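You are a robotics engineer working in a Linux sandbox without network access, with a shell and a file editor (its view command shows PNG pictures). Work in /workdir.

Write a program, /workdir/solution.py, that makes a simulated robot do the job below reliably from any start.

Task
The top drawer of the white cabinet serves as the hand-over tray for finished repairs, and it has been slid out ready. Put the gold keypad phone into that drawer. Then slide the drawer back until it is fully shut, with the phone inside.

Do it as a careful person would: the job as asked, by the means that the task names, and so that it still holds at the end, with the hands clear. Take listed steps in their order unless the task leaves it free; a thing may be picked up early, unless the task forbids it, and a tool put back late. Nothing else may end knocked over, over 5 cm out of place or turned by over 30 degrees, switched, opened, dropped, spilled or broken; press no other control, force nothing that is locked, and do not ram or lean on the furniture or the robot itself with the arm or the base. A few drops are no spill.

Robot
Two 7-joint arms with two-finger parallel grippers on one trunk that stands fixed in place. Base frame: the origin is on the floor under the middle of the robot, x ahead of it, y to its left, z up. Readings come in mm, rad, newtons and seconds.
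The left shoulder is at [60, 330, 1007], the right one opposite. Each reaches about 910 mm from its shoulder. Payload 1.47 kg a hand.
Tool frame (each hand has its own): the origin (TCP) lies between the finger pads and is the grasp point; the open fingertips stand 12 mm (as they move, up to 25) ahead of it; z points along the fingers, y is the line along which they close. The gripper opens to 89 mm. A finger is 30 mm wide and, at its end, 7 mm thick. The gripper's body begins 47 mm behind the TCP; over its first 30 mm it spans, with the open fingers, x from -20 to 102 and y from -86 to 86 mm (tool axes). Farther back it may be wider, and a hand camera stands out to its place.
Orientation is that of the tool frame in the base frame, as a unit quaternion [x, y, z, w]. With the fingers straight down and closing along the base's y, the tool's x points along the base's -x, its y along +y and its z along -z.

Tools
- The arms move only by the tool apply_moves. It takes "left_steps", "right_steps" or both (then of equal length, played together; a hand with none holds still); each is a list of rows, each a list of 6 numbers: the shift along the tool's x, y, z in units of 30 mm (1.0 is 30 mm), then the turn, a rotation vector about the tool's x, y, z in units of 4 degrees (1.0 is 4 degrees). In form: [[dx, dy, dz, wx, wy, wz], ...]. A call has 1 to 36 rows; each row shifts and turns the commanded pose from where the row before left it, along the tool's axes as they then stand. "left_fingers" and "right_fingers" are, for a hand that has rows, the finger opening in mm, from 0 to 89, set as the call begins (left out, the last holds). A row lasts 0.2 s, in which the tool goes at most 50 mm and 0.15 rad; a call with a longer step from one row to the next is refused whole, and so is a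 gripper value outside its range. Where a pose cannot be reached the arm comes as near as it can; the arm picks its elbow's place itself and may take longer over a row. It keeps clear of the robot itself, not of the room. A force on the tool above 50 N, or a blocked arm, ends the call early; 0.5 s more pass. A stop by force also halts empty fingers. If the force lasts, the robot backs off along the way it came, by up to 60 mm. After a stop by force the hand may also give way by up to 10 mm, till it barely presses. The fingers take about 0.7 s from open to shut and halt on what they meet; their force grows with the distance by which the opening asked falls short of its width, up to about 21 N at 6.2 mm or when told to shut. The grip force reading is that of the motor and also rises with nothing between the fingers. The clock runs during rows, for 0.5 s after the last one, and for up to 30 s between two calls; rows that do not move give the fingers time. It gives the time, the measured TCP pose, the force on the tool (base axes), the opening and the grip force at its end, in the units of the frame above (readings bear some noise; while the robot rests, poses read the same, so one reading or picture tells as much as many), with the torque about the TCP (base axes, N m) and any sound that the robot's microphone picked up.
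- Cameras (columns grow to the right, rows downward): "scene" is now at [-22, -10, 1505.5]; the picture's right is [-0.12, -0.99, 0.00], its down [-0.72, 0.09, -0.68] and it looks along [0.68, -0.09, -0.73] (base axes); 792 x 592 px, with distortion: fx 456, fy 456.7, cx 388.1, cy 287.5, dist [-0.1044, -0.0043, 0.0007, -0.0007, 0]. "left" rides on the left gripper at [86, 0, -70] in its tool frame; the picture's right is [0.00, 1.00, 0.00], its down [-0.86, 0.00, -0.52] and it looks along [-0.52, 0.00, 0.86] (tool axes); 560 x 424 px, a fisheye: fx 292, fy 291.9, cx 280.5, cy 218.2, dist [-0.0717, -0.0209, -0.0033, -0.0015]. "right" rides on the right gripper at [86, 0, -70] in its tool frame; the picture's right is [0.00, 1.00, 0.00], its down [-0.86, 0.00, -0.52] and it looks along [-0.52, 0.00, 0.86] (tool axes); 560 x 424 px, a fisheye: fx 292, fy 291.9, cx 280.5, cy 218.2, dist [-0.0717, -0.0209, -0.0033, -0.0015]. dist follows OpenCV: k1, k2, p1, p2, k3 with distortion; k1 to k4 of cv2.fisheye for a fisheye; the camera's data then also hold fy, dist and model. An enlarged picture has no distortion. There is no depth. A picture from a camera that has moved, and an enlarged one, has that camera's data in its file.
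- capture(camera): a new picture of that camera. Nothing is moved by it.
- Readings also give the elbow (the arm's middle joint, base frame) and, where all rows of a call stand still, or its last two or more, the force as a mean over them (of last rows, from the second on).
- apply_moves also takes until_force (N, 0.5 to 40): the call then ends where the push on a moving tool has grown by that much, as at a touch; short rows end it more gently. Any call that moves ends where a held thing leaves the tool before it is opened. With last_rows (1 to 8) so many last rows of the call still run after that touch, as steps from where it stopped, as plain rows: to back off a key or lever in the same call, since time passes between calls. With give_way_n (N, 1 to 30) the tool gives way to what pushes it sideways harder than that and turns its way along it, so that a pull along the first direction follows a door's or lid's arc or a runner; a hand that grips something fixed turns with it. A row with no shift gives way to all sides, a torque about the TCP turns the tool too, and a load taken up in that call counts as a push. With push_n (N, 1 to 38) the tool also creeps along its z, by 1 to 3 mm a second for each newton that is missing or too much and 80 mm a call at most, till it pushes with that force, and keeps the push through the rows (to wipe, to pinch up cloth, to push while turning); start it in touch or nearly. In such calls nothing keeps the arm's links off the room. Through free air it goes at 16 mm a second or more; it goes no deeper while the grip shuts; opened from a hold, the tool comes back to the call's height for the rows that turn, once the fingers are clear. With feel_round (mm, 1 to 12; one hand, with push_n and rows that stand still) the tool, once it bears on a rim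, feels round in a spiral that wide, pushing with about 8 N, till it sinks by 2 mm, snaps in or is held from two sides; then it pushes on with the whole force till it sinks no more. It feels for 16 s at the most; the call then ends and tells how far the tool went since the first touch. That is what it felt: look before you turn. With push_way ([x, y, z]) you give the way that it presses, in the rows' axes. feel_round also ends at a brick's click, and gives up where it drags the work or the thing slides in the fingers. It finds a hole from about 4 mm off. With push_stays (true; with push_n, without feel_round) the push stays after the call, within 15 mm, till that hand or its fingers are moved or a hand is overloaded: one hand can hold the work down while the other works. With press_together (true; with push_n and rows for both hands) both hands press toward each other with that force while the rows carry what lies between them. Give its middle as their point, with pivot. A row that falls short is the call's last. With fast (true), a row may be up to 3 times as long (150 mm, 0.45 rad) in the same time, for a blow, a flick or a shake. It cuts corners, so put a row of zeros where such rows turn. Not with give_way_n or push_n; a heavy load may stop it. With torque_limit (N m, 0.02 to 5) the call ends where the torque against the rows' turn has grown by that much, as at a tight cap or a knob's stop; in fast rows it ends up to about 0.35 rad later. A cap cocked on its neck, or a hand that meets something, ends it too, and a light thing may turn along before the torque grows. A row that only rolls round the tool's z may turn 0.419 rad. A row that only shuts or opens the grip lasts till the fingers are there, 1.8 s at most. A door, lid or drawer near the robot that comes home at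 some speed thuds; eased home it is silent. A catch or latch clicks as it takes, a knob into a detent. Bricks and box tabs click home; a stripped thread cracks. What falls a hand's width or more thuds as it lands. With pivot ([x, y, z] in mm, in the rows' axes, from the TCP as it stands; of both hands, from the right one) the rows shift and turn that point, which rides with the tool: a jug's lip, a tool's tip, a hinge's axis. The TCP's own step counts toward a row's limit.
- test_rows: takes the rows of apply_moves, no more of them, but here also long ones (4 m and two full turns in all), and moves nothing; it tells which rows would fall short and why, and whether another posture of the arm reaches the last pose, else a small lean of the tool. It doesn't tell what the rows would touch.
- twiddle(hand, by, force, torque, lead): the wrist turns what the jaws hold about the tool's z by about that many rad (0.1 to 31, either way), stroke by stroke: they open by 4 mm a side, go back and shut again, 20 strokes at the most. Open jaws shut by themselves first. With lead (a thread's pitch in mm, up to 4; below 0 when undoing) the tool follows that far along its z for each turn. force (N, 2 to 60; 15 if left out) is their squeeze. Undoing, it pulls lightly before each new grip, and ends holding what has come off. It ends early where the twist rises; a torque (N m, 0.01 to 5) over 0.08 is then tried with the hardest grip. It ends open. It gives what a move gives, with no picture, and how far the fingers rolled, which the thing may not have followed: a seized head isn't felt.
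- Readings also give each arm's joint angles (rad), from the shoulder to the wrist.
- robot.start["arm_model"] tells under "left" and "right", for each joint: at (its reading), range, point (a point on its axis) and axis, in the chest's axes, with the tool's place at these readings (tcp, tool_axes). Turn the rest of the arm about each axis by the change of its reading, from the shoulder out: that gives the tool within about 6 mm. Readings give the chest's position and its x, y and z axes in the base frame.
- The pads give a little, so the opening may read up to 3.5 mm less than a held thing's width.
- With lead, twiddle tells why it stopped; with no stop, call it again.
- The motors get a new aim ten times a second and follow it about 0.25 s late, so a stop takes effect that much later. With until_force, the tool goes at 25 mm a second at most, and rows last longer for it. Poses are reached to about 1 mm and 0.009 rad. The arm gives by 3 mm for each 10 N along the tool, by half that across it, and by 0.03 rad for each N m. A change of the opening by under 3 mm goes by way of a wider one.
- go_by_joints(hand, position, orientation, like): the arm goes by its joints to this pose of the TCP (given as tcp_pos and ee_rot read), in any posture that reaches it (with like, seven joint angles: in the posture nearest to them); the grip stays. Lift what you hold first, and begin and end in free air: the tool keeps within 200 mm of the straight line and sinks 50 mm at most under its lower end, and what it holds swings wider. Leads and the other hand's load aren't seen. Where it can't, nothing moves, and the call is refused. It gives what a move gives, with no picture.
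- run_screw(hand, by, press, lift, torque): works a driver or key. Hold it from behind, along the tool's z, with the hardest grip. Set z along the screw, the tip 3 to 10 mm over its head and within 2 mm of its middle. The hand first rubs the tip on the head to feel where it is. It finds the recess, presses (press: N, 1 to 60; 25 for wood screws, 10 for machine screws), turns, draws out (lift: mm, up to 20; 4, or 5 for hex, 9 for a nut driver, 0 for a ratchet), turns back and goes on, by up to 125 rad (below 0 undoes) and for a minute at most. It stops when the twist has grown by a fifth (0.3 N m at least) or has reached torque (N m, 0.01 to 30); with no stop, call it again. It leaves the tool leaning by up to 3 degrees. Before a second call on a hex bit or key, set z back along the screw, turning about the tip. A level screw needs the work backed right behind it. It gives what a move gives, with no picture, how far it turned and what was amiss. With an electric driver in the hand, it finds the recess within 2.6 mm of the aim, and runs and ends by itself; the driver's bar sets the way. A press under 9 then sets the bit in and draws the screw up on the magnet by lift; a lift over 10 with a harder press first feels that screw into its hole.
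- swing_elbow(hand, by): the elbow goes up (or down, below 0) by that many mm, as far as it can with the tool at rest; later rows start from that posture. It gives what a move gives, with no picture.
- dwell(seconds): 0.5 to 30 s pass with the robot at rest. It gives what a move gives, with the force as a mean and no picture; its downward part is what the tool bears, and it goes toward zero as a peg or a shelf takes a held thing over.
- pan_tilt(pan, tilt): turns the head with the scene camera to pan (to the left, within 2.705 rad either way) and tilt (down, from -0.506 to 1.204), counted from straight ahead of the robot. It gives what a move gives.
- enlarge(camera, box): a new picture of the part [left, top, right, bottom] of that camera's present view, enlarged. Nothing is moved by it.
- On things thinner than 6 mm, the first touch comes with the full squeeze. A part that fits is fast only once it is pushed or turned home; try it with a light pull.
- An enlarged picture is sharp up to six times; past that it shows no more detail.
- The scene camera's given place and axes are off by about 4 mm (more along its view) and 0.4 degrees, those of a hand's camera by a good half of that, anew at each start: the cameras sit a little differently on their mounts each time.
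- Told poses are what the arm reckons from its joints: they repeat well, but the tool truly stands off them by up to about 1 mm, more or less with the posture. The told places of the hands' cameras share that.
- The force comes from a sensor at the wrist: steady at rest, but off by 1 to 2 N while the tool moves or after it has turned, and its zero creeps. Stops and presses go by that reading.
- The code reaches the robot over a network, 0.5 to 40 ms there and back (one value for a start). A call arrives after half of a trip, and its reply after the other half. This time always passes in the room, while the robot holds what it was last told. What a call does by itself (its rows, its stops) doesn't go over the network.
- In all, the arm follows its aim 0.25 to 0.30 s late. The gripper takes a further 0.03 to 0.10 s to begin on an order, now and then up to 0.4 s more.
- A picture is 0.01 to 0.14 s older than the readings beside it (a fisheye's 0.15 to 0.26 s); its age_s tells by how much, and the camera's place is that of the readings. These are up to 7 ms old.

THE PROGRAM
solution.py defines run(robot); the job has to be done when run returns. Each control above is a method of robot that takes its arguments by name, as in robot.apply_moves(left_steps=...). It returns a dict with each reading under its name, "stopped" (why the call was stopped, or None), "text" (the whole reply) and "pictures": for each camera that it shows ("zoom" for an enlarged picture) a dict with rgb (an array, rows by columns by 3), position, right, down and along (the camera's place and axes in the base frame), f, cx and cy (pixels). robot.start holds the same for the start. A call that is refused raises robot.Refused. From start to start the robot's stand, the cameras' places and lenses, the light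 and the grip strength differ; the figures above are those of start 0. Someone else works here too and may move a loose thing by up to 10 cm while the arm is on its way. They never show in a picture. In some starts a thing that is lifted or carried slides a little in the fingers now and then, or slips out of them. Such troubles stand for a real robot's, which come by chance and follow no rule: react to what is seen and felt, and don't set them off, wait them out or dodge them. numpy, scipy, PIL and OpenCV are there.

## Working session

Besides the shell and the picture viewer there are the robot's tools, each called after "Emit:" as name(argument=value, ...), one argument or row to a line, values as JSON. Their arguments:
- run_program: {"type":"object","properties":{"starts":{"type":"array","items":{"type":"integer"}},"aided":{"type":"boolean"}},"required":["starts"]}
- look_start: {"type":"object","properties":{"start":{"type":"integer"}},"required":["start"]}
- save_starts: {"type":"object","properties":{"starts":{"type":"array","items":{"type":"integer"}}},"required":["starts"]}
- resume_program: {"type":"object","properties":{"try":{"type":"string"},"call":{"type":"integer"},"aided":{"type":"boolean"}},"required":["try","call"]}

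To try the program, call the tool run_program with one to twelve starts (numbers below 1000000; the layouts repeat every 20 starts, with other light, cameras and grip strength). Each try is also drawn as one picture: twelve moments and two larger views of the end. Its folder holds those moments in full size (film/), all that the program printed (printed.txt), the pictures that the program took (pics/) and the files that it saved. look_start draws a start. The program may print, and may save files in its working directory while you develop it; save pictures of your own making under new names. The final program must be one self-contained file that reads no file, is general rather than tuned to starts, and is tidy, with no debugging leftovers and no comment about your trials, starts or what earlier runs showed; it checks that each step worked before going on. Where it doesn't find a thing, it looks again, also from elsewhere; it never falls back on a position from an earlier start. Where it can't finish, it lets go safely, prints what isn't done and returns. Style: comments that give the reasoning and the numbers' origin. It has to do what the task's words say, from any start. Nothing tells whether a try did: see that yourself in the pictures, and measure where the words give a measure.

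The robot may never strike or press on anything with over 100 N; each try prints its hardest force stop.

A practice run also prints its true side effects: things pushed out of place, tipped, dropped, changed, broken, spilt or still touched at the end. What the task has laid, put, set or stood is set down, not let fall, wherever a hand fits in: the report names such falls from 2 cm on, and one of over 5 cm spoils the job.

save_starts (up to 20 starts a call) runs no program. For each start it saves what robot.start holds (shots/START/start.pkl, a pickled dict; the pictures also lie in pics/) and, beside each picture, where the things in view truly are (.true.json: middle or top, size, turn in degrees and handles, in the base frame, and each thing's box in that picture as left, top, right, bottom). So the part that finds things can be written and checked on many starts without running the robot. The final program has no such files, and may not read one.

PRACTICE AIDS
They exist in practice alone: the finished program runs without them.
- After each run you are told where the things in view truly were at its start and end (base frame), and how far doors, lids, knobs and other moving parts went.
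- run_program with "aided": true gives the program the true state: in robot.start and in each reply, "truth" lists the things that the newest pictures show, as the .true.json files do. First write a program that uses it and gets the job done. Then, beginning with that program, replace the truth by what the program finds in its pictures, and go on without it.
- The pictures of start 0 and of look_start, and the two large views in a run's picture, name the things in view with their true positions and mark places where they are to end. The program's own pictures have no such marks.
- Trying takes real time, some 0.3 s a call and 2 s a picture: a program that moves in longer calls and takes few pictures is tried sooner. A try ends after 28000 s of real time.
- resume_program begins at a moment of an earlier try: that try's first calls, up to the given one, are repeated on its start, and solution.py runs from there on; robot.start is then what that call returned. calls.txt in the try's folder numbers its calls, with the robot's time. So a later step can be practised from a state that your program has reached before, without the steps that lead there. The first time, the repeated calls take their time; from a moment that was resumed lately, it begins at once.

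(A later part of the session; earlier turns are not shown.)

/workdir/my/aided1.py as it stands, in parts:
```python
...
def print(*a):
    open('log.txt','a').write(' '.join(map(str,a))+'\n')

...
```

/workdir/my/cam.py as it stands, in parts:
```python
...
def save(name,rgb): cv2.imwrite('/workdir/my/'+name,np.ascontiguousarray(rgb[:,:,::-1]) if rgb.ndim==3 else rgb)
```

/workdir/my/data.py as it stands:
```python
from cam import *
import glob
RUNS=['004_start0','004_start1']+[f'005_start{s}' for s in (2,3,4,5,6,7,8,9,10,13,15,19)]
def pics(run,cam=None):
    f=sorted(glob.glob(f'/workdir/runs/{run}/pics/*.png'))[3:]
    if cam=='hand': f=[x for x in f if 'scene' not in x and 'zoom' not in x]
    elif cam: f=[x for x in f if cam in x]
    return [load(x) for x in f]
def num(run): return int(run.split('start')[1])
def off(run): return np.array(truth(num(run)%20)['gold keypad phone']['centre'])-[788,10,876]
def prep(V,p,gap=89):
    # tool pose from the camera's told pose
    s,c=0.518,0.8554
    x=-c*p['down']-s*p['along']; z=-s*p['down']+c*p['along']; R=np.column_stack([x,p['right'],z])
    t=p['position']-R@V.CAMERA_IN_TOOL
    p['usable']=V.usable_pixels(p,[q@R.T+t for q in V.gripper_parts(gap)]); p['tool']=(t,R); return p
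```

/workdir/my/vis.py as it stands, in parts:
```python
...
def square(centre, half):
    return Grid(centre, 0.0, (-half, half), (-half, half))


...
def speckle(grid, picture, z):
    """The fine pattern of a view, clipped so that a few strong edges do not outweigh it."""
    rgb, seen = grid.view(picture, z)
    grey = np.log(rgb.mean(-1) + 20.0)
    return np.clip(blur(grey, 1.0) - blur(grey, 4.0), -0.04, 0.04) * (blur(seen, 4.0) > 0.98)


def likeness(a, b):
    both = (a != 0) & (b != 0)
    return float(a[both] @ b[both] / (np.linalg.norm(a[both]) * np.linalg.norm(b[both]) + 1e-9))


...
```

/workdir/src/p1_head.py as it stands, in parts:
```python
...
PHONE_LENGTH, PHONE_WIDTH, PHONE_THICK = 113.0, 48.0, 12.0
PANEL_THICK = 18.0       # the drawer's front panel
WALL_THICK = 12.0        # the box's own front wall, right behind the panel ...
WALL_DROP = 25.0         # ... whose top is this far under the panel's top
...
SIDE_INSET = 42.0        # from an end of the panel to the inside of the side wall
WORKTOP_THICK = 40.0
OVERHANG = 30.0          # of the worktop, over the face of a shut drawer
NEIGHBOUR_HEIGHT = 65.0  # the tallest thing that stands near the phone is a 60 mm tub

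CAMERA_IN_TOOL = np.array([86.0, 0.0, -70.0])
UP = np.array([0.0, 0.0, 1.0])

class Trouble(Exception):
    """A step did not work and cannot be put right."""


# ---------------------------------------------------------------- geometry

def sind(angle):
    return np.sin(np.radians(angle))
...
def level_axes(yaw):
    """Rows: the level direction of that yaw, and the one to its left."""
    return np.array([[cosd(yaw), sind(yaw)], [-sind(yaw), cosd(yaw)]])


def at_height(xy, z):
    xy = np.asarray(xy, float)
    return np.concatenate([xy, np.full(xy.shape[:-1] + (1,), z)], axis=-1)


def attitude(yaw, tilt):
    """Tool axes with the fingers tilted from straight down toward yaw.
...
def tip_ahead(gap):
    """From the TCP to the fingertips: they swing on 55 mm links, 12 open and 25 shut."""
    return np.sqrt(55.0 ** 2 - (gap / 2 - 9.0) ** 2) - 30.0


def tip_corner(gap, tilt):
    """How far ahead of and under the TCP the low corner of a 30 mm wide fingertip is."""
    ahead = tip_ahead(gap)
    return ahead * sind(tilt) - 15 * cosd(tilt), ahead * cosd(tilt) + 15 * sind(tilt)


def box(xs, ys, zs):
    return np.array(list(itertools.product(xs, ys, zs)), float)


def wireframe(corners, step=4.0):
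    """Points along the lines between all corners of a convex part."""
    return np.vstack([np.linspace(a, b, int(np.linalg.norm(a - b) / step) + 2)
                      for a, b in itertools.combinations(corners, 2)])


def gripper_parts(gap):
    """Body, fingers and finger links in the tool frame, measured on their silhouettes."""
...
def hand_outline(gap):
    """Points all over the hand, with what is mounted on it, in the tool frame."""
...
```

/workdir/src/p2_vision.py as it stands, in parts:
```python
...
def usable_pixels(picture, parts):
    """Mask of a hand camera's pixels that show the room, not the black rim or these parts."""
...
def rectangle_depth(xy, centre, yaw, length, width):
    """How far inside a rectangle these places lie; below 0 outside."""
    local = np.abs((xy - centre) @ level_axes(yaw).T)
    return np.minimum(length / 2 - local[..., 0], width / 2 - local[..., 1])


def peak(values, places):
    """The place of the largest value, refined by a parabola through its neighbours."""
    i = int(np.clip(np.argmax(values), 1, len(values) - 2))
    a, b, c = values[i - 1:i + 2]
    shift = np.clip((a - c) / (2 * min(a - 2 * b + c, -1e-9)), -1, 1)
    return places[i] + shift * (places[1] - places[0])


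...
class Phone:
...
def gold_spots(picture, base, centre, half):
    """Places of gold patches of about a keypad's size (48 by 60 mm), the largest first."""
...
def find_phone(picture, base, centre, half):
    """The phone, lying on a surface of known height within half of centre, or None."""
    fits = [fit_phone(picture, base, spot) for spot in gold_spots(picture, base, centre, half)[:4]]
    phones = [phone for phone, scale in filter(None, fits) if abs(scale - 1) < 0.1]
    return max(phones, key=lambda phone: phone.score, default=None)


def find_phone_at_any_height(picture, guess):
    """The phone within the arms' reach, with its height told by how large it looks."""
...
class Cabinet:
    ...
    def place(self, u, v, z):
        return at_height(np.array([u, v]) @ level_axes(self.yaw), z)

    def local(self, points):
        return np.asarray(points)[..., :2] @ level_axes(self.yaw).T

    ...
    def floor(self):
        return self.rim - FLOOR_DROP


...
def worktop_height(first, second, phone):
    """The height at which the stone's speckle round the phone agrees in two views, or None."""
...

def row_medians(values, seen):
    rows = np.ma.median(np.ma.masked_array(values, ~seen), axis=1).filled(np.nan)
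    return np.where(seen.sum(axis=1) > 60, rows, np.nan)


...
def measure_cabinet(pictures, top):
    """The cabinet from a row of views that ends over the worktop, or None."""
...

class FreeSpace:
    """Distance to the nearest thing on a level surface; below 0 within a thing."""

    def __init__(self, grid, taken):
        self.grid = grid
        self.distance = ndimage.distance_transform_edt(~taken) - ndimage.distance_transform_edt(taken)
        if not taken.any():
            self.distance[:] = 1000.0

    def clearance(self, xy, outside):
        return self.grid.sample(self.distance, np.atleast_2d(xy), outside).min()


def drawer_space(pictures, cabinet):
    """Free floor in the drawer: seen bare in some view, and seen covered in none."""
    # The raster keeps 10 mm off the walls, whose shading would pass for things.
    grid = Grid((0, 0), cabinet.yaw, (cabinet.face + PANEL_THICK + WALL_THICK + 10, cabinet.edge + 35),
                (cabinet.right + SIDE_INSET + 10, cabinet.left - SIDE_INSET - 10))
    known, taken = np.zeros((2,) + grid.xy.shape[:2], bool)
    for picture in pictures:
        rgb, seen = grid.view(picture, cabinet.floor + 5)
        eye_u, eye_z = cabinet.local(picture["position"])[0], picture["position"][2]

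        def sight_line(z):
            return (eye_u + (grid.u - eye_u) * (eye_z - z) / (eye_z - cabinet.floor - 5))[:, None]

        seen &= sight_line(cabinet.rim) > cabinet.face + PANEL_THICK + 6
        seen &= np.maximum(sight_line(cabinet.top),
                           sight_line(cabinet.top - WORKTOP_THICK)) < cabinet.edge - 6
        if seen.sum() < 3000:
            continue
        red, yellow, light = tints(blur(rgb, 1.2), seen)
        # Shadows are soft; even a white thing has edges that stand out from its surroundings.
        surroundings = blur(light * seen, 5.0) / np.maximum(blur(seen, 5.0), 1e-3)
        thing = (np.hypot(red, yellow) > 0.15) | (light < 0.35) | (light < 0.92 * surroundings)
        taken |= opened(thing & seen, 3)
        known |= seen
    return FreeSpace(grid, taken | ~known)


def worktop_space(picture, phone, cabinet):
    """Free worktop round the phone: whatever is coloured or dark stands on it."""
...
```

View /workdir/my/a.png

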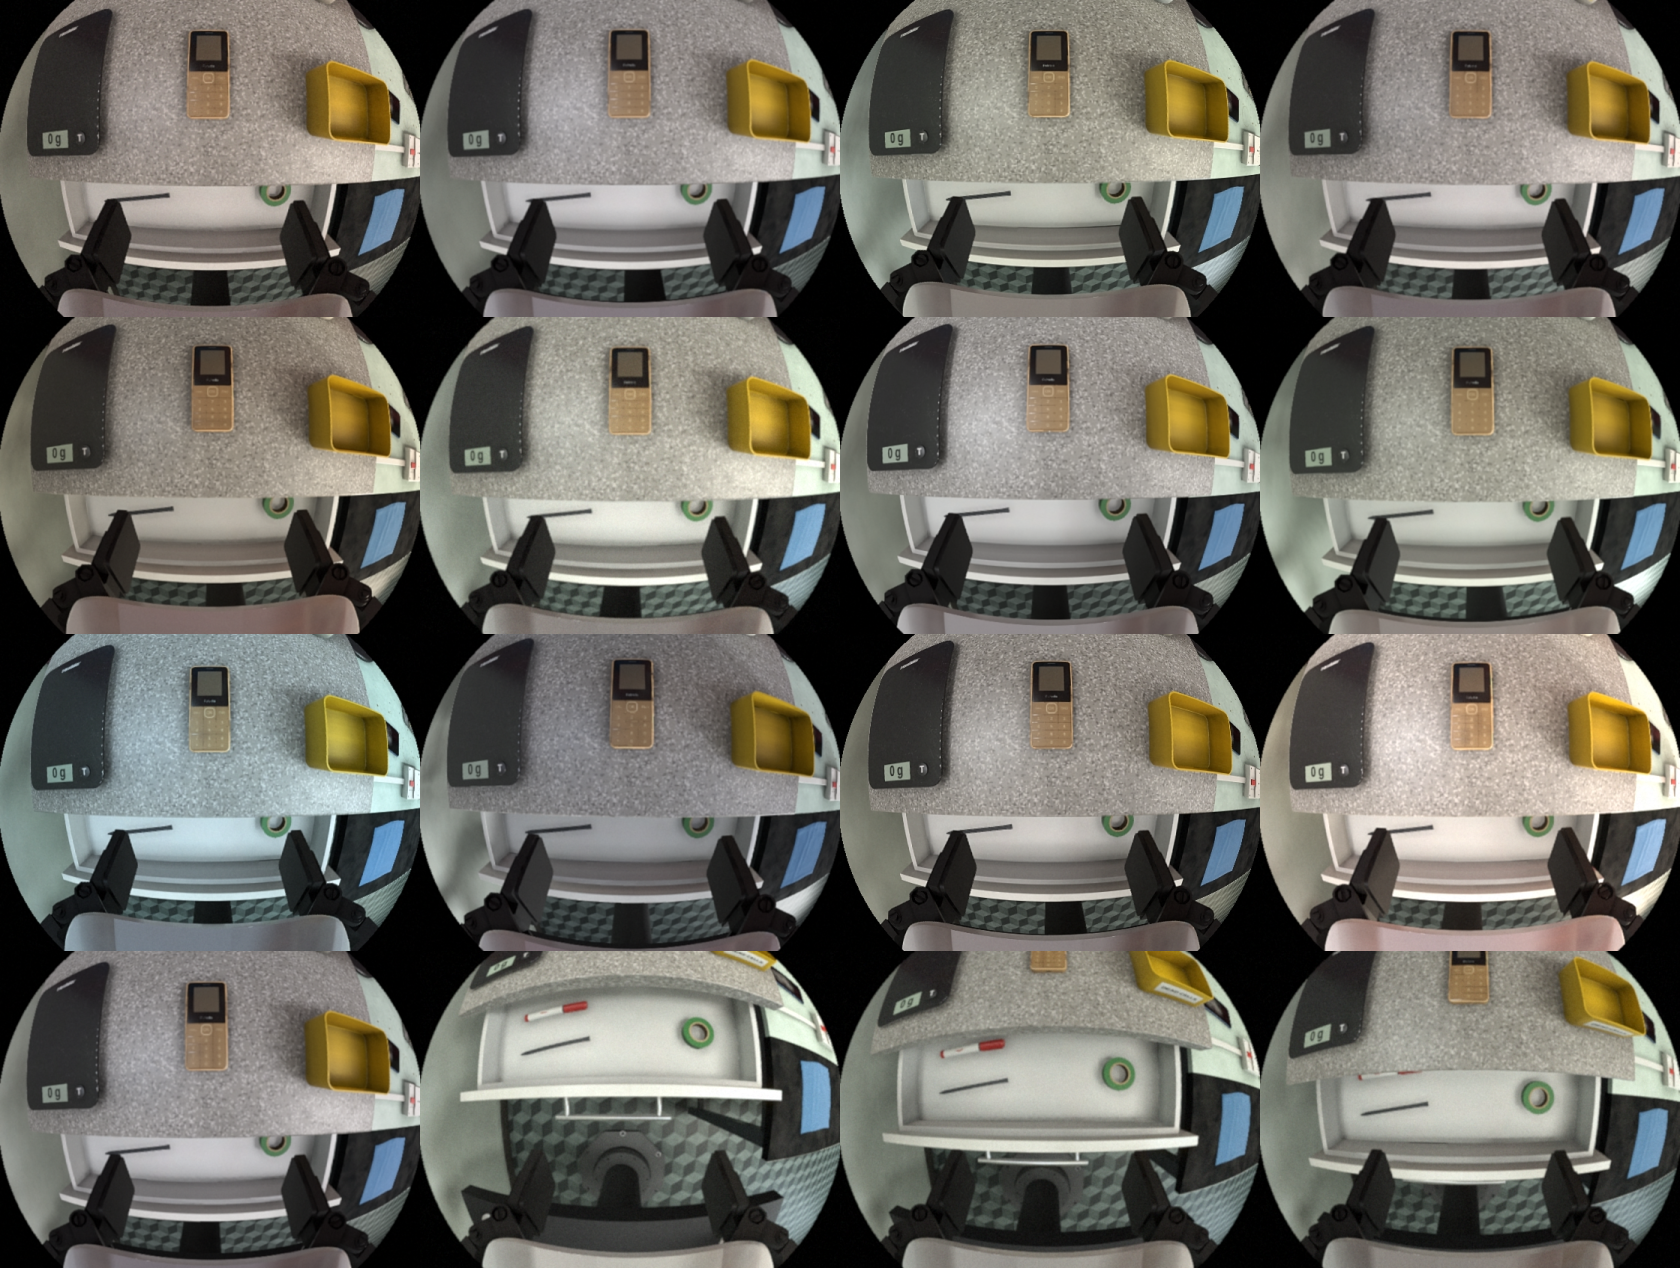

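```bash
cd /workdir/my; cat > t3.py <<'E'
from data import *
import vis as V
np.set_printoptions(precision=2,suppress=True,linewidth=220)
for r in RUNS[:6]:
    H=pics(r,'hand'); o=off(r); c=o+[788,10,876]
    for i,h in enumerate(H): prep(V,h,89 if i<4 else 66)
    g=V.square(c[:2],120)
    print(np.array([V.likeness(V.speckle(g,H[2],z),V.speckle(g,H[3],z)) for z in range(850,896,2)]))
    a,b=V.speckle(g,H[2],870),V.speckle(g,H[3],870)
    print([np.round(cv2.phaseCorrelate(a[:80,s:s+80].astype(float),b[:80,s:s+80].astype(float))[0],1) for s in (0,160)])
save('b.png',cv2.resize(np.clip(np.hstack([a,b])*3000+128,0,255).astype(np.uint8),None,fx=2,fy=2))
E
python3 t3.py
```

```text
[-0.08 -0.09 -0.1  -0.09 -0.06 -0.    0.06  0.12  0.17  0.2   0.19  0.17  0.12  0.07  0.03  0.01 -0.   -0.02 -0.02 -0.02 -0.01 -0.    0.01]
[array([2.9, 0.9]), array([2.1, 0.3])]
[-0.05 -0.03  0.01  0.08  0.18  0.3   0.42  0.54  0.63  0.67  0.65  0.58  0.47  0.35  0.24  0.15  0.08  0.04  0.03  0.03  0.04  0.05  0.07]
[array([-0.9,  0.1]), array([-0.5,  1.2])]
[0.08 0.19 0.34 0.51 0.67 0.79 0.82 0.75 0.61 0.45 0.3  0.19 0.1  0.05 0.03 0.02 0.03 0.05 0.06 0.07 0.08 0.09 0.1 ]
[array([0.5, 2.7]), array([0.5, 2.2])]
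[0.17 0.25 0.33 0.4  0.45 0.47 0.45 0.41 0.34 0.26 0.18 0.12 0.06 0.03 0.01 0.01 0.02 0.02 0.03 0.04 0.06 0.07 0.08]
[array([-2.9,  2.5]), array([-0.3,  2.4])]
[-0.06 -0.04  0.    0.07  0.17  0.29  0.42  0.53  0.6   0.59  0.53  0.43  0.32  0.21  0.12  0.06  0.03  0.02  0.03  0.04  0.06  0.07  0.08]
[array([-1.2,  1.1]), array([-1.4,  1.4])]
[ 0.04  0.03  0.01 -0.   -0.01 -0.02 -0.    0.03  0.1   0.19  0.31  0.45  0.58  0.68  0.73  0.71  0.64  0.53  0.4   0.3   0.21  0.15  0.11]
[array([ 0.8, -2.2]), array([-1. , -2.2])]
```

View /workdir/my/b.png

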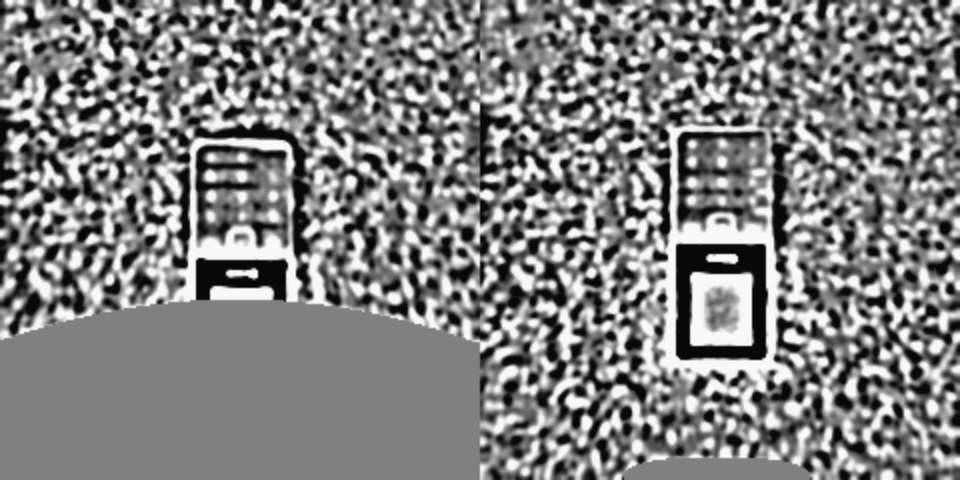

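```bash
cd /workdir/src; python3 - <<'E'
s=open('p1_head.py').read()
s=s.replace('''class Trouble(Exception):
    """A step did not work and cannot be put right."""
''','''class Trouble(Exception):
    """A step did not work."""


class PhoneNotFound(Trouble):
    """No view shows the phone, so another try would not help."""
''')
s=s.replace('''CAMERA_IN_TOOL =''','''RELEASE_GAP = 55.0       # frees the phone by 3.5 mm a side; the knuckles spread with it
CARRY_LIFT = 16.0        # clear of the worktop even if the phone tips a little in the fingers
VIEW_HEIGHT = 260.0      # of a hand camera over the worktop: the whole drawer is in view
TOUCH_FORCE = 4.0        # twice the wrist sensor's error in motion

CAMERA_IN_TOOL =''')
open('p1_head.py','w').write(s)
s=open('p2_vision.py').read()
s=s.replace('''    return FreeSpace(grid, taken | ~known)
''','''    if known.mean() < 0.4:
        raise Trouble("the drawer's floor could not be seen")
    nearest = ndimage.distance_transform_edt(~known, return_distances=False, return_indices=True)
    return FreeSpace(grid, taken[tuple(nearest)])
''').replace('"""Free floor in the drawer: seen bare in some view, and seen covered in none."""','"""Free floor in the drawer; a hidden cell counts as the nearest one that was seen."""')
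s=s.replace('''def row_medians(''','''def camera_error(first, second, turn, top):
    """The level error of the camera's told place in the first of two views, or None.

    Between them the hand has turned about the vertical.  The error turns with the
    hand while the worktop stays, so the speckle seems to shift by their difference.
    """
    grid, margin = square(first["position"], 70), 12
    a, b = speckle(grid, first, top), speckle(grid, second, top)
    match = cv2.matchTemplate(b, a[margin:-margin, margin:-margin], cv2.TM_CCORR_NORMED)
    if match.max() < 0.3:
        return None
    row, column = np.unravel_index(np.argmax(match), match.shape)
    shifts = np.arange(-margin, margin + 1.0)
    shift = peak(match[:, column], shifts), peak(match[row], shifts)
    return np.linalg.solve(level_axes(turn).T - np.eye(2), shift)


def row_medians(''')
open('p2_vision.py','w').write(s)
E
cat > p3_plan.py <<'E'
# ---------------------------------------------------------------- planning

def wrapped(angle):
    return (angle + 180.0) % 360.0 - 180.0


def within_reach(shoulder, pose):
    """Whether the wrist joint comes within the arm's 649 mm, with some bend to spare.

    By the arm's model it lies 247 mm behind the TCP and 76 mm off the tool's axis.
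    """
    tcp, axes = pose
    reach = tcp - 247.0 * axes[:, 2] - shoulder
    along = reach @ axes[:, 2]
    return np.hypot(along, np.sqrt(reach @ reach - along ** 2) - 76.0) < 638.0


def raised(pose, height):
    return pose[0] + height * UP, pose[1]


def between(start, end, share):
    turn = Rotation.from_matrix(start[1].T @ end[1]).as_rotvec()
    return (start[0] + share * (end[0] - start[0]),
            start[1] @ Rotation.from_rotvec(share * turn).as_matrix())


def camera_pose(position, yaw, tilt):
    """The pose that puts the hand's camera there; at a tilt of 31 it looks straight down."""
    axes = attitude(yaw, tilt)
    return position - axes @ CAMERA_IN_TOOL, axes


@dataclass
class Grip:
    """A way to hold the phone by its long sides."""
    turn: float       # the hand's yaw, counted from the phone's
    tilt: float
    back: float       # from the phone's middle toward its near end
    opening: float

    @property
    def carries(self):
        """Near enough to the middle to hold the phone level, and steep enough for the drawer."""
        return self.back <= 15 and self.tilt <= 50 and self.turn % 180 == 0

    def pose(self, phone, gap):
        """With the fingertips' low corners right on the surface beside the phone."""
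        ahead, under = tip_corner(PHONE_WIDTH, self.tilt)[0], tip_corner(gap, self.tilt)[1]
        lengthwise = level_axes(phone.yaw + 180 * round(self.turn / 180))[0]
        xy = phone.xy - self.back * lengthwise - ahead * level_axes(phone.yaw + self.turn)[0]
        return at_height(xy, phone.base + under), attitude(phone.yaw + self.turn, self.tilt)

    def phone_corners(self, play=0.0):
        """The held phone in the tool frame, made thicker by play above and below."""
        ahead, under = tip_corner(PHONE_WIDTH, self.tilt)
        corners = box((-PHONE_LENGTH / 2, PHONE_LENGTH / 2), (-PHONE_WIDTH / 2, PHONE_WIDTH / 2),
                      (-play, PHONE_THICK + play))
        return (corners + (ahead + self.back, 0, -under)) @ attitude(0, self.tilt)


def room_on_worktop(points, pose, space, top):
    """How far these points of the tool stay from the things that stand on the worktop."""
    placed = points @ pose[1].T + pose[0]
    return space.clearance(placed[placed[:, 2] < top + NEIGHBOUR_HEIGHT, :2], 1000.0)


def choose_grip(phone, shoulder, space):
    """The best grip in reach that keeps clear of the phone's neighbours, or None.

    A steep grip at the middle is best.  More tilt, a grip at the near end and a
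    hand set askew each give more reach, or keep the knuckles off a neighbour.
    """
    outward = np.degrees(np.arctan2(*(phone.xy - shoulder[:2])[::-1]))
    facing = 0 if abs(wrapped(phone.yaw - outward)) < 90 else 180
    askew = facing + 15 * np.sign(wrapped(outward - phone.yaw - facing))
    shapes = [(40, 0), (32, 0), (45, 0), (50, 0), (45, 12), (50, 12),
              (40, 44), (50, 44), (58, 44)]
    grips = [Grip(facing, tilt, back, opening) for tilt, back in shapes for opening in (68, 59)]
    grips += [Grip(askew, tilt, back, 74) for tilt, back in shapes]
    best, most_room = None, -np.inf
    for grip in grips:
        pose = grip.pose(phone, grip.opening)
        if within_reach(shoulder, pose) and within_reach(shoulder, raised(pose, 25)):
            room = room_on_worktop(hand_outline(grip.opening), pose, space, phone.base)
            if room > 4:
                return grip
            if room > most_room + 1:
                best, most_room = grip, room
    return best


def room_in_opening(section, cabinet):
    """Least distance of (u, z) points from the panel, the wall behind it and the worktop."""
    inner = cabinet.face + PANEL_THICK
    blocks = [(cabinet.face, inner, 0.0, cabinet.rim),
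              (inner, inner + WALL_THICK, 0.0, cabinet.rim - WALL_DROP),
              (cabinet.edge, np.inf, cabinet.top - WORKTOP_THICK, cabinet.top)]
    u, z, room = section[..., 0], section[..., 1], np.inf
    for u0, u1, z0, z1 in blocks:
        du, dz = np.maximum(u0 - u, u - u1), np.maximum(z0 - z, z - z1)
        distance = np.hypot(np.maximum(du, 0), np.maximum(dz, 0)) + np.minimum(np.maximum(du, dz), 0)
        room = np.minimum(room, distance.min(axis=-1))
    return room


def passage(points, yaw, tilt, cabinet):
    """The TCP's (u, z) from the floor up to carrying height, and the least room on the way."""
    section = np.unique(np.round(points @ attitude(yaw, tilt)[[0, 2]].T), axis=0)
    under = tip_corner(PHONE_WIDTH, tilt)[1]
    heights = np.linspace(cabinet.floor + 20, cabinet.top + CARRY_LIFT, 11) + under
    us = np.arange(cabinet.face + 50, cabinet.edge, 1.0)

    def room_at(z):
        return room_in_opening(section + at_height(us[:, None], z)[:, None], cabinet)

    path, least, u = [], np.inf, us.mean()
    for z in heights:
        # The lowest 20 mm are plumb, so that the opened fingers leave the phone where it is.
        room = room_at(z) if path else np.minimum(room_at(z), room_at(z - 20))
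        best = np.argmax(np.minimum(room, 16) - 0.01 * np.abs(us - u))
        u, least = us[best], min(least, room[best])
        path.append((u, z))
    return [(path[0][0], path[0][1] - 20)] + path, least


def way_into_drawer(grip, side, near_v, cabinet, space):
    """Poses from above the opening down to a free place on the drawer's floor.

    The hand is about as long, with its camera, and as wide, with its knuckles, as
    the opening is deep.  It fits on the diagonal, leaning toward its own shoulder.
    """
    points = np.vstack([hand_outline(RELEASE_GAP), wireframe(grip.phone_corners(play=6.0))])
    passages = {yaw: passage(points, yaw, grip.tilt, cabinet)
                for yaw in -side * np.arange(44.0, 61.0, 4.0)}
    yaw = max(passages, key=lambda yaw: passages[yaw][1])
    path, room = passages[yaw]
    if room < 2:
        raise Trouble("the hand does not fit through the drawer's opening")

    landed = points @ attitude(yaw, grip.tilt).T + (path[0][0], 0, path[0][1])
    footprint = landed[landed[:, 2] < cabinet.floor + 30, :2]
    sunk = landed[landed[:, 2] < cabinet.rim + 10, 1]
    vs = np.arange(cabinet.right + SIDE_INSET + 20 - sunk.min(),
                   cabinet.left - SIDE_INSET - 20 - sunk.max(), 2.0)
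    if not len(vs):
        raise Trouble("the hand does not fit between the drawer's sides")

    def merit(v):
        free = space.clearance((footprint + (0, v)) @ level_axes(cabinet.yaw), 1000.0)
        return min(free, 30.0) - 0.02 * abs(v - near_v)

    v, axes = max(vs, key=merit), attitude(cabinet.yaw + yaw, grip.tilt)
    return [(cabinet.place(u, v, z), axes) for u, z in reversed(path)]


def way_over_worktop(grip, start, end, space, cabinet):
    """The direct way if it is clear; else the phone is first drawn straight out, unturned."""
    points = np.vstack([hand_outline(PHONE_WIDTH), wireframe(grip.phone_corners())])
    outward = at_height(-level_axes(cabinet.yaw)[0], 0.0)
    run = max((end[0] - start[0]) @ outward, 0.0)

    def room(way):
        return min(room_on_worktop(points, between(a, b, share), space, cabinet.top)
                   for a, b in zip([start] + way, way) for share in np.linspace(0.1, 1, 10))

    ways = [[end]] + [[(start[0] + share * run * outward, start[1]), end] for share in (0.4, 0.7, 1)]
    return max(ways, key=lambda way: min(room(way), 6.0))


def open_place(phone, space, cabinet):
    """A place for the phone near the worktop's front, with room for the knuckles all round."""
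    v = cabinet.local(phone.xy)[1]
    places = [cabinet.place(cabinet.edge + 90, v + shift, 0.0)[:2] for shift in range(-110, 111, 5)]
    middle = (cabinet.left + cabinet.right) / 2
    return max(places, key=lambda xy: min(space.clearance(xy, 0.0), 120.0)
               - 0.1 * abs(cabinet.local(xy)[1] - middle))


E
cat > p4_job.py <<'E'
# ---------------------------------------------------------------- one arm

class Arm:
    """One arm, moved through poses (TCP place, tool axes) given in the base frame."""

    def __init__(self, robot, name):
        self.robot, self.name, self.reply = robot, name, robot.start
        self.side = 1 if name == "left" else -1
        self.shoulder = (np.array(robot.start["chest position"])
                         + robot.start["arm_model"][name]["point"][0])
        self.camera_error = np.zeros(3)    # of its told place, in the tool frame

    @property
    def pose(self):
        return (np.array(self.reply[self.name + "_tcp_pos"], float),
                Rotation.from_quat(self.reply[self.name + "_ee_rot"]).as_matrix())

    @property
    def gap(self):
        return float(np.clip(self.reply[self.name + "_finger_gap"], 0, 89))

    @property
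    def holds_phone(self):
        return abs(self.gap - PHONE_WIDTH) < 5 and self.reply[self.name + "_gripper_force"] > 4

    def rows(self, way, step, turn_step):
        """Straight, evenly turning rows through these poses, in apply_moves' units."""
        rows, here = [], self.pose
        for end in way:
            turn = Rotation.from_matrix(here[1].T @ end[1]).as_rotvec(degrees=True)
            shift = end[0] - here[0]
            count = int(max(np.linalg.norm(shift) / step, np.linalg.norm(turn) / turn_step)) + 1
            for i in range(count):
                axes = between(here, end, i / count)[1]
                rows.append(np.append(shift @ axes / 30.0, turn / 4.0) / count)
            here = end
        return np.array(rows).tolist()

    def can_follow(self, way):
        reply = self.robot.test_rows(**{self.name + "_steps": self.rows(way, 100.0, 25.0)})
        return "fall short" not in reply["text"]

    def move(self, way, step=35.0, fingers=None, until_force=None):
        """Go through these poses at step mm a row; tells whether a touch ended the move."""
        rows = self.rows(way, step, 6.5)
        options = {} if until_force is None else {"until_force": until_force}
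        if fingers is not None:
            options[self.name + "_fingers"] = float(fingers)
        for first in range(0, len(rows), 36):
            options[self.name + "_steps"] = rows[first:first + 36]
            self.reply = self.robot.apply_moves(**options)
            stopped = self.reply["stopped"]
            if stopped and until_force and "as was asked" in stopped:
                return True
            if stopped:
                raise Trouble(stopped)
        (tcp, axes), (aim, aim_axes) = self.pose, way[-1]
        if np.linalg.norm(tcp - aim) > 8 or Rotation.from_matrix(axes.T @ aim_axes).magnitude() > 0.06:
            raise Trouble(f"the {self.name} hand fell short of its aim")
        return False

    def set_fingers(self, gap):
        self.move([self.pose], fingers=gap)

    def look(self, held=()):
        """A picture from the hand, with the hand itself and what it holds masked out."""
        # A picture is up to 0.26 s older than its told place, so the arm settles first.
        self.reply = self.robot.dwell(seconds=0.5)
        picture = dict(self.robot.capture(camera=self.name)["pictures"][self.name])
        tcp, axes = self.pose
        picture["position"] = np.array(picture["position"], float) - axes @ self.camera_error
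        parts = gripper_parts(self.gap) + list(held)
        picture["usable"] = usable_pixels(picture, [part @ axes.T + tcp for part in parts])
        return picture

    def park(self):
        """Wait high in front of the own shoulder, out of the head's view and the other arm's way."""
        axes = self.pose[1]
        heading = np.degrees(np.arctan2(axes[0, 1], -axes[1, 1]))
        self.move([(self.shoulder + (270, self.side * 20, 100), attitude(heading, 0))])

    def turn_camera_ahead(self):
        """Roll a hand that points down till its camera is on the far side."""
        tcp, axes = self.pose
        if axes[0, 0] > 0:
            return
        for via in (-90 * self.side, 90 * self.side):
            way = [(tcp, attitude(via, 0)), (tcp, attitude(0, 0))]
            if self.can_follow(way):
                self.move(way, fingers=89)
                return
        raise Trouble(f"the {self.name} wrist cannot be turned round")


# ---------------------------------------------------------------- the job

class Job:
    def __init__(self, robot):
        self.robot = robot
        self.arm, self.other = Arm(robot, "left"), Arm(robot, "right")
        self.cabinet = None
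        self.floor_space = None
        self.way_in = []           # the poses by which the hand went down into the drawer
        self.picked_at = None      # the pose in which the phone was last lifted
        self.phone_inside = False

    def run(self):
        self.other.park()
        self.arm.park()
        phone = self.spot_phone()
        if phone.xy[1] < 0:
            self.arm, self.other = self.other, self.arm
        self.arm.turn_camera_ahead()
        self.survey(phone)
        self.stow_phone(phone.xy)
        self.shut_drawer()

    # ---- looking

    def head_pictures(self):
        """The head's present view, then others all over the space before the robot."""
        yield self.robot.capture(camera="scene")["pictures"]["scene"]
        for pan, tilt in ((0.0, 0.7), (0.5, 0.8), (-0.5, 0.8), (0.0, 1.0)):
            self.robot.pan_tilt(pan=pan, tilt=tilt)
            self.robot.dwell(seconds=0.5)
            yield self.robot.capture(camera="scene")["pictures"]["scene"]

    def spot_phone(self):
        for picture in self.head_pictures():
            # A usual working height starts the search; the phone's size gives the true one.
            phone = find_phone_at_any_height(picture, 850.0)
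            if phone:
                return phone
        raise PhoneNotFound("the gold keypad phone is nowhere to be seen")

    def survey(self, phone):
        """Measure the cabinet from a row of views on the way out to the phone."""
        arm, tilt, turn = self.arm, 22.0, -50.0 * self.arm.side
        for shift in ((0, 0, 0), (-40, 40 * arm.side, 20), (30, -30 * arm.side, 40)):
            last = at_height(phone.xy, phone.base + VIEW_HEIGHT) + shift - (60, 0, 0)
            while not within_reach(arm.shoulder, camera_pose(last, 0, tilt)) and last[0] > 500:
                last[0] -= 10
            pictures = []
            for back in (240, 160, 80, 0):
                arm.move([camera_pose(last - (back, 0, 0), 0, tilt)])
                pictures.append(arm.look())
            top = worktop_height(pictures[-2], pictures[-1], phone)
            if top is None:
                continue
            # The opening leaves about 10 mm a side, so the camera's few mm are worth finding.
            arm.move([camera_pose(last, turn, tilt)])
            error = camera_error(pictures[-1], arm.look(), turn, top)
            if error is not None:
                arm.camera_error += at_height(error, 0.0) @ attitude(0, tilt)
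                for picture in pictures:
                    picture["position"][:2] -= error
            self.cabinet = measure_cabinet(pictures, top)
            if self.cabinet:
                self.floor_space = drawer_space(pictures, self.cabinet)
                return
        raise Trouble("no open drawer was found under the worktop")

    def view_of_worktop(self, xy):
        """From nearly above that place or, if it is far, from as near as the arm gets."""
        for back in range(50, 300, 20):
            eye = at_height(xy - level_axes(self.cabinet.yaw)[0] * back, self.cabinet.top + VIEW_HEIGHT)
            pose = camera_pose(eye, self.cabinet.yaw, 20 + back / 8)
            if within_reach(self.arm.shoulder, pose):
                break
        return pose

    def views_of_drawer(self, v):
        """From above the opening, then from over the panel to see in under the worktop."""
        cabinet = self.cabinet
        eyes = (((cabinet.face + cabinet.edge) / 2, VIEW_HEIGHT, 25), (cabinet.face + 20, 210, 35))
        return [camera_pose(cabinet.place(u, v, cabinet.top + height), cabinet.yaw, tilt)
                for u, height, tilt in eyes]

    def search_views(self, expected):
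        """First where the phone should be, then round about, then where the head sees it."""
        cabinet = self.cabinet
        u, v = cabinet.local(expected)
        middle = (cabinet.left + cabinet.right) / 2
        for across in (v, middle + 120, middle - 120):
            worktop = [self.view_of_worktop(cabinet.place(max(u, cabinet.edge + 60), across, 0)[:2])]
            drawer = self.views_of_drawer(across)
            yield from worktop + drawer if u > cabinet.edge else drawer + worktop
        self.arm.park()
        yield self.view_of_worktop(self.spot_phone().xy)

    def locate(self, expected):
        """The phone on the worktop, with the free space round it; None if it is in the drawer."""
        for view in self.search_views(expected):
            if not self.arm.can_follow([view]):
                continue
            self.arm.move([view], fingers=89)
            picture = self.arm.look()
            phone = phone_on_worktop(picture, self.cabinet)
            if phone:
                return phone, worktop_space(picture, phone, self.cabinet)
            if phone_in_drawer(picture, self.cabinet):
                return None
        raise PhoneNotFound("the phone is neither on the worktop nor in the drawer")

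    def look_again(self, phone):
        """The phone as seen from close by; it may have been moved while the hand came."""
        picture = self.arm.look()
        now = find_phone(picture, phone.base, phone.xy, 120)
        if now is None:
            # Glare or the fingers can spoil the outline; the keypad then tells that it is there.
            for spot in gold_spots(picture, phone.base, phone.xy, 120)[:1]:
                depth = rectangle_depth(spot, phone.xy, phone.yaw, PHONE_LENGTH, PHONE_WIDTH)
                if depth.min() > -5:
                    return phone
        else:
            # A phone that lies face down looks alike from both ends.
            turned = wrapped(2 * (now.yaw - phone.yaw)) / 2
            if np.linalg.norm(now.xy - phone.xy) < 8 and abs(turned) < 6:
                return Phone(now.xy, phone.yaw + turned, phone.base)
        raise Trouble("the phone is no longer where it was seen")

    # ---- the phone

    def stow_phone(self, expected):
        """Look, grip and carry, over again after any mishap, till the phone is seen inside."""
        found = self.locate(expected)
        for _ in range(8):
            if found is None:
                break
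            phone, space = found
            expected = phone.xy
            try:
                grip = self.take_hold(phone, space)
                expected = None
                if grip.carries:
                    self.carry_into_drawer(grip, space)
                else:
                    self.draw_into_the_open(grip, phone, space)
            except Trouble as trouble:
                print(f"Looking for the phone again: {trouble}.")
            if expected is None:
                expected = self.arm.pose[0][:2]
            self.withdraw()
            found = self.locate(expected)
        if found is not None:
            raise Trouble("the phone could not be brought into the drawer")
        self.phone_inside = True

    def take_hold(self, phone, space):
        """Shut the fingers on the phone's sides, as low as the surface under it lets them."""
        grip = choose_grip(phone, self.arm.shoulder, space)
        if grip is None:
            if choose_grip(phone, self.other.shoulder, space):
                self.arm.park()
                self.arm, self.other = self.other, self.arm
                self.arm.turn_camera_ahead()
            raise Trouble("the phone is out of that hand's reach")
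        arm = self.arm

        # Pause over all neighbours, then just over the phone, and look each time.
        above = raised(grip.pose(phone, grip.opening), NEIGHBOUR_HEIGHT + 10)
        for _ in range(10):
            if not within_reach(arm.shoulder, above):
                above[0][:2] -= 8 * above[1][:2, 2]
        arm.move([above], fingers=grip.opening)
        phone = self.look_again(phone)
        if arm.move([raised(grip.pose(phone, grip.opening), PHONE_THICK + 10)], until_force=5.0):
            raise Trouble("the hand met something on its way down to the phone")
        phone = self.look_again(phone)

        aim = grip.pose(phone, grip.opening)
        lowest = raised(aim, min(self.cabinet.top - phone.base, 0.0) - 10)
        if not arm.move([lowest], step=3.0, until_force=TOUCH_FORCE):
            raise Trouble("the fingers found no surface beside the phone")
        early = arm.pose[0][2] - aim[0][2]
        if early > 8:
            raise Trouble("a finger came down on something")
        if phone.base == self.cabinet.top:
            # Touch knows the height better than the camera, whose error all heights share.
            self.cabinet.top += early
            self.cabinet.rim += early
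        self.look_again(phone)

        # The tips move ahead as they shut; rise by just that much.
        advance = tip_corner(PHONE_WIDTH, grip.tilt)[1] - tip_corner(grip.opening, grip.tilt)[1]
        arm.move([raised(aim, early + advance)])
        arm.set_fingers(0)
        if not arm.holds_phone:
            arm.set_fingers(grip.opening)
            raise Trouble("the fingers did not shut on the phone's sides")
        self.picked_at = arm.pose
        return grip

    def draw_into_the_open(self, grip, phone, space):
        """Slide an awkwardly placed phone to where it can be gripped at its middle."""
        arm, cabinet = self.arm, self.cabinet
        straight = Grip(0, grip.tilt, grip.back, grip.opening)
        goal = Phone(open_place(phone, space, cabinet), cabinet.yaw - 10 * arm.side, cabinet.top)
        end = straight.pose(goal, PHONE_WIDTH)
        start = raised(arm.pose, 3)
        over = raised(end, start[0][2] - end[0][2])
        arm.move([start] + way_over_worktop(straight, start, over, space, cabinet), step=12.0)
        self.picked_at = end

    def carry_into_drawer(self, grip, space):
        arm, cabinet = self.arm, self.cabinet
        near_v = cabinet.local(arm.pose[0])[1]
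        way = way_into_drawer(grip, arm.side, near_v, cabinet, self.floor_space)
        lifted = raised(arm.pose, CARRY_LIFT)
        across = way_over_worktop(grip, lifted, way[0], space, cabinet)
        arm.move([lifted], step=8.0)
        self.check_hold()
        arm.move(across, step=20.0)
        # If something stops the hand too high, look at the floor anew and shift a little.
        for nudge in (5.0, -5.0, None):
            if self.lower(way):
                arm.set_fingers(RELEASE_GAP)
                return
            self.leave_drawer()
            if nudge is not None:
                self.floor_space = drawer_space(self.floor_pictures(grip), cabinet)
                way = [(tcp + cabinet.place(nudge, 0, 0), axes) for tcp, axes
                       in way_into_drawer(grip, arm.side, near_v, cabinet, self.floor_space)]
                arm.move([raised(way[0], 60), way[0]], step=20.0)
        raise Trouble("the way down into the drawer is blocked")

    def check_hold(self):
        if not self.arm.holds_phone:
            raise Trouble("the phone has slipped out of the fingers")

    def lower(self, way):
        """Go down into the drawer by feel; tells whether the phone has come to rest on its floor."""
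        arm = self.arm
        self.check_hold()
        self.way_in = way
        beyond = raised(way[-1], -12)
        touched = arm.move(way[1:-1], until_force=TOUCH_FORCE + 1)
        touched = touched or arm.move([beyond], step=3.0, until_force=TOUCH_FORCE)
        if touched and 3 < arm.pose[0][2] - way[-1][0][2] < 30:
            # A phone that has tipped in the fingers lands on one end; this push lays it flat.
            touched = arm.move([beyond], step=2.0, until_force=8.0)
        self.check_hold()
        return touched and arm.pose[0][2] - way[-1][0][2] < 14

    def floor_pictures(self, grip):
        """Two views of the drawer's floor, so that the held phone hides no part in both."""
        cabinet, pictures = self.cabinet, []
        self.arm.move([raised(self.arm.pose, 60)], step=20.0)
        for shift in (-90, 90):
            view = self.views_of_drawer((cabinet.left + cabinet.right) / 2 + shift)[1]
            self.arm.move([(view[0] + cabinet.place(70, 0, 0), view[1])], step=20.0)
            pictures.append(self.arm.look(held=[grip.phone_corners(play=6.0)]))
        return pictures

    def leave_drawer(self):
        """Go back up the way the hand came in."""
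        height = self.arm.pose[0][2]
        way_out = [pose for pose in reversed(self.way_in) if pose[0][2] > height + 3]
        if way_out:
            self.arm.move(way_out, step=12.0)
        self.way_in = []

    def withdraw(self):
        """Get the hand clear and empty; a phone that it still holds goes back on the worktop."""
        arm = self.arm
        self.leave_drawer()
        if arm.holds_phone:
            arm.move([raised(self.picked_at, max(arm.pose[0][2] - self.picked_at[0][2], 3))], step=20.0)
            arm.move([raised(self.picked_at, -6)], step=3.0, until_force=TOUCH_FORCE)
            arm.set_fingers(RELEASE_GAP + 5)
        tcp, axes = arm.pose
        rise = self.cabinet.top + NEIGHBOUR_HEIGHT + 50 - tcp[2]
        if rise > 0:
            clear = raised(arm.pose, rise)
            if not within_reach(arm.shoulder, clear):
                clear[0][:2] -= 60 * axes[:2, 2]
            arm.move([raised(arm.pose, min(rise, 20)), clear], step=25.0)

    # ---- the drawer

    def shut_drawer(self):
        """Push the middle of the panel, above the handle, with the shut fingers."""
        arm, cabinet = self.arm, self.cabinet
        middle, home = (cabinet.left + cabinet.right) / 2, cabinet.edge + OVERHANG

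        def pushing(u):
            """The pose with the fingertips at u; 28 mm under the rim they miss worktop and handle."""
            return cabinet.place(u - lead, middle, cabinet.rim - 28), axes

        def tips():
            return cabinet.local(arm.pose[0])[0] + lead

        for yaw, tilt in ((0, 70), (0, 58), (-20 * arm.side, 70), (-35 * arm.side, 60)):
            axes = attitude(cabinet.yaw + yaw, tilt)
            lead = (box((-15, 15), (-7, 7), [tip_ahead(0)]) @ attitude(yaw, tilt)[0]).max()
            ready = pushing(cabinet.face - 25)
            if arm.can_follow([raised(ready, 160), ready, pushing(home + 10)]):
                break
        else:
            raise Trouble("the drawer's front is out of reach")
        arm.move([raised(ready, 160), raised(ready, 65)], fingers=0)
        if arm.move([ready], until_force=6.0):
            raise Trouble("the hand met something in front of the drawer")

        # The runners take about 4 N.  The last 15 mm go slowly, so that it comes home softly.
        arm.move([pushing(home - 15)], step=5.0, until_force=15.0)
        shut = False
        for force in (10.0, 15.0, 20.0, 25.0):
            before = tips()
            stopped = arm.move([pushing(home + 20)], step=2.0, until_force=force)
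            # Shut: it is in under the worktop, and a harder push gets it no farther.
            shut = stopped and tips() > home - 6 and tips() - before < 1.5
            if shut:
                break
        if shut:
            # Let go and feel for it again, to know that it has stayed there.
            end = tips()
            arm.move([pushing(end - 15)], step=5.0)
            arm.move([pushing(end + 5)], step=2.0, until_force=TOUCH_FORCE)
            shut = tips() > end - 3
        arm.move([pushing(max(tips() - 120, cabinet.face - 25))], step=25.0)
        if not shut:
            raise Trouble("the drawer does not go fully home")


def run(robot):
    job = Job(robot)
    try:
        job.run()
        print("Done: the phone lies in the top drawer, and the drawer is shut.")
    except (Trouble, robot.Refused) as trouble:
        undone = "" if job.phone_inside else "the phone is not in the drawer, and "
        print(f"Not done: {undone}the drawer is not shut ({trouble}).")
        try:
            if job.cabinet:
                job.withdraw()
        except (Trouble, robot.Refused) as stuck:
            print(f"The hand could not be taken clear ({stuck}).")
E
python3 - <<'E'
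s=open('p2_vision.py').read()
s=s.replace('''class FreeSpace:''','''def phone_on_worktop(picture, cabinet):
    phone = find_phone(picture, cabinet.top, picture["position"], 300)
    return phone if phone and cabinet.local(phone.xy)[0] > cabinet.edge - 5 else None


def phone_in_drawer(picture, cabinet):
    """Whether the phone's gold shows between the drawer's walls, however it may lie there."""
    eye_u, eye_z = cabinet.local(picture["position"])[0], picture["position"][2]
    centre = cabinet.place(cabinet.edge, (cabinet.left + cabinet.right) / 2, 0.0)
    for spot in gold_spots(picture, cabinet.floor, centre, 280):
        u, v = cabinet.local(spot.mean(axis=0))
        # The line of sight has to pass before the worktop's edge, or the gold lies on top.
        passing = eye_u + (u - eye_u) * (eye_z - cabinet.top) / (eye_z - cabinet.floor - PHONE_THICK)
        if (u > cabinet.face + PANEL_THICK and passing < cabinet.edge
                and cabinet.right + SIDE_INSET < v < cabinet.left - SIDE_INSET):
            return True
    return False


class FreeSpace:''')
open('p2_vision.py','w').write(s)
E
cat > dbg.py <<'E'


# ---- practice-only logging
def _log(*a):
    with np.printoptions(precision=1, suppress=True, linewidth=250):
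        open('log.txt', 'a').write(' '.join(map(str, a)).replace('np.float64','').replace('np.float32','') + '\n')
def _wrap(name):
    f = globals()[name]
    def g(*a, **k):
        r = f(*a, **k); _log(name, r); return r
    globals()[name] = g
for _n in ('find_phone', 'find_phone_at_any_height', 'worktop_height', 'camera_error', 'measure_cabinet', 'choose_grip', 'phone_in_drawer'):
    _wrap(_n)
_move = Arm.move
def _mv(self, way, **k):
    try:
        return _move(self, way, **k)
    finally:
        r = self.reply; n = self.name
        ph = [(x['centre'], x.get('yaw'), x.get('tilt')) for x in r.get('truth', []) if x['name'] == 'gold keypad phone']
        _log('mv', n[0], r['t'], way[-1][0], '->', r[n+'_tcp_pos'], k, (r['stopped'] or '')[:75], 'gap', r[n+'_finger_gap'], 'F', r[n+'_wrist_force'], 'el', r[n+'_elbow'], r.get('heard', ''), ph or '')
Arm.move = _mv
_pass = passage
def passage(p, yaw, *a):
    r = _pass(p, yaw, *a); _log('passage', yaw, round(r[1], 1)); return r
E
cat > ../build.sh <<'E'
#!/bin/sh
cd /workdir; cat src/p1_head.py src/p2_vision.py src/p3_plan.py src/p4_job.py > my/vis.py; cp my/vis.py solution.py
for f in "$@"; do cat src/$f.py >> solution.py; done; python3 -m py_compile solution.py
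E
chmod +x ../build.sh; ../build.sh dbg
```

```text
(no output)
```

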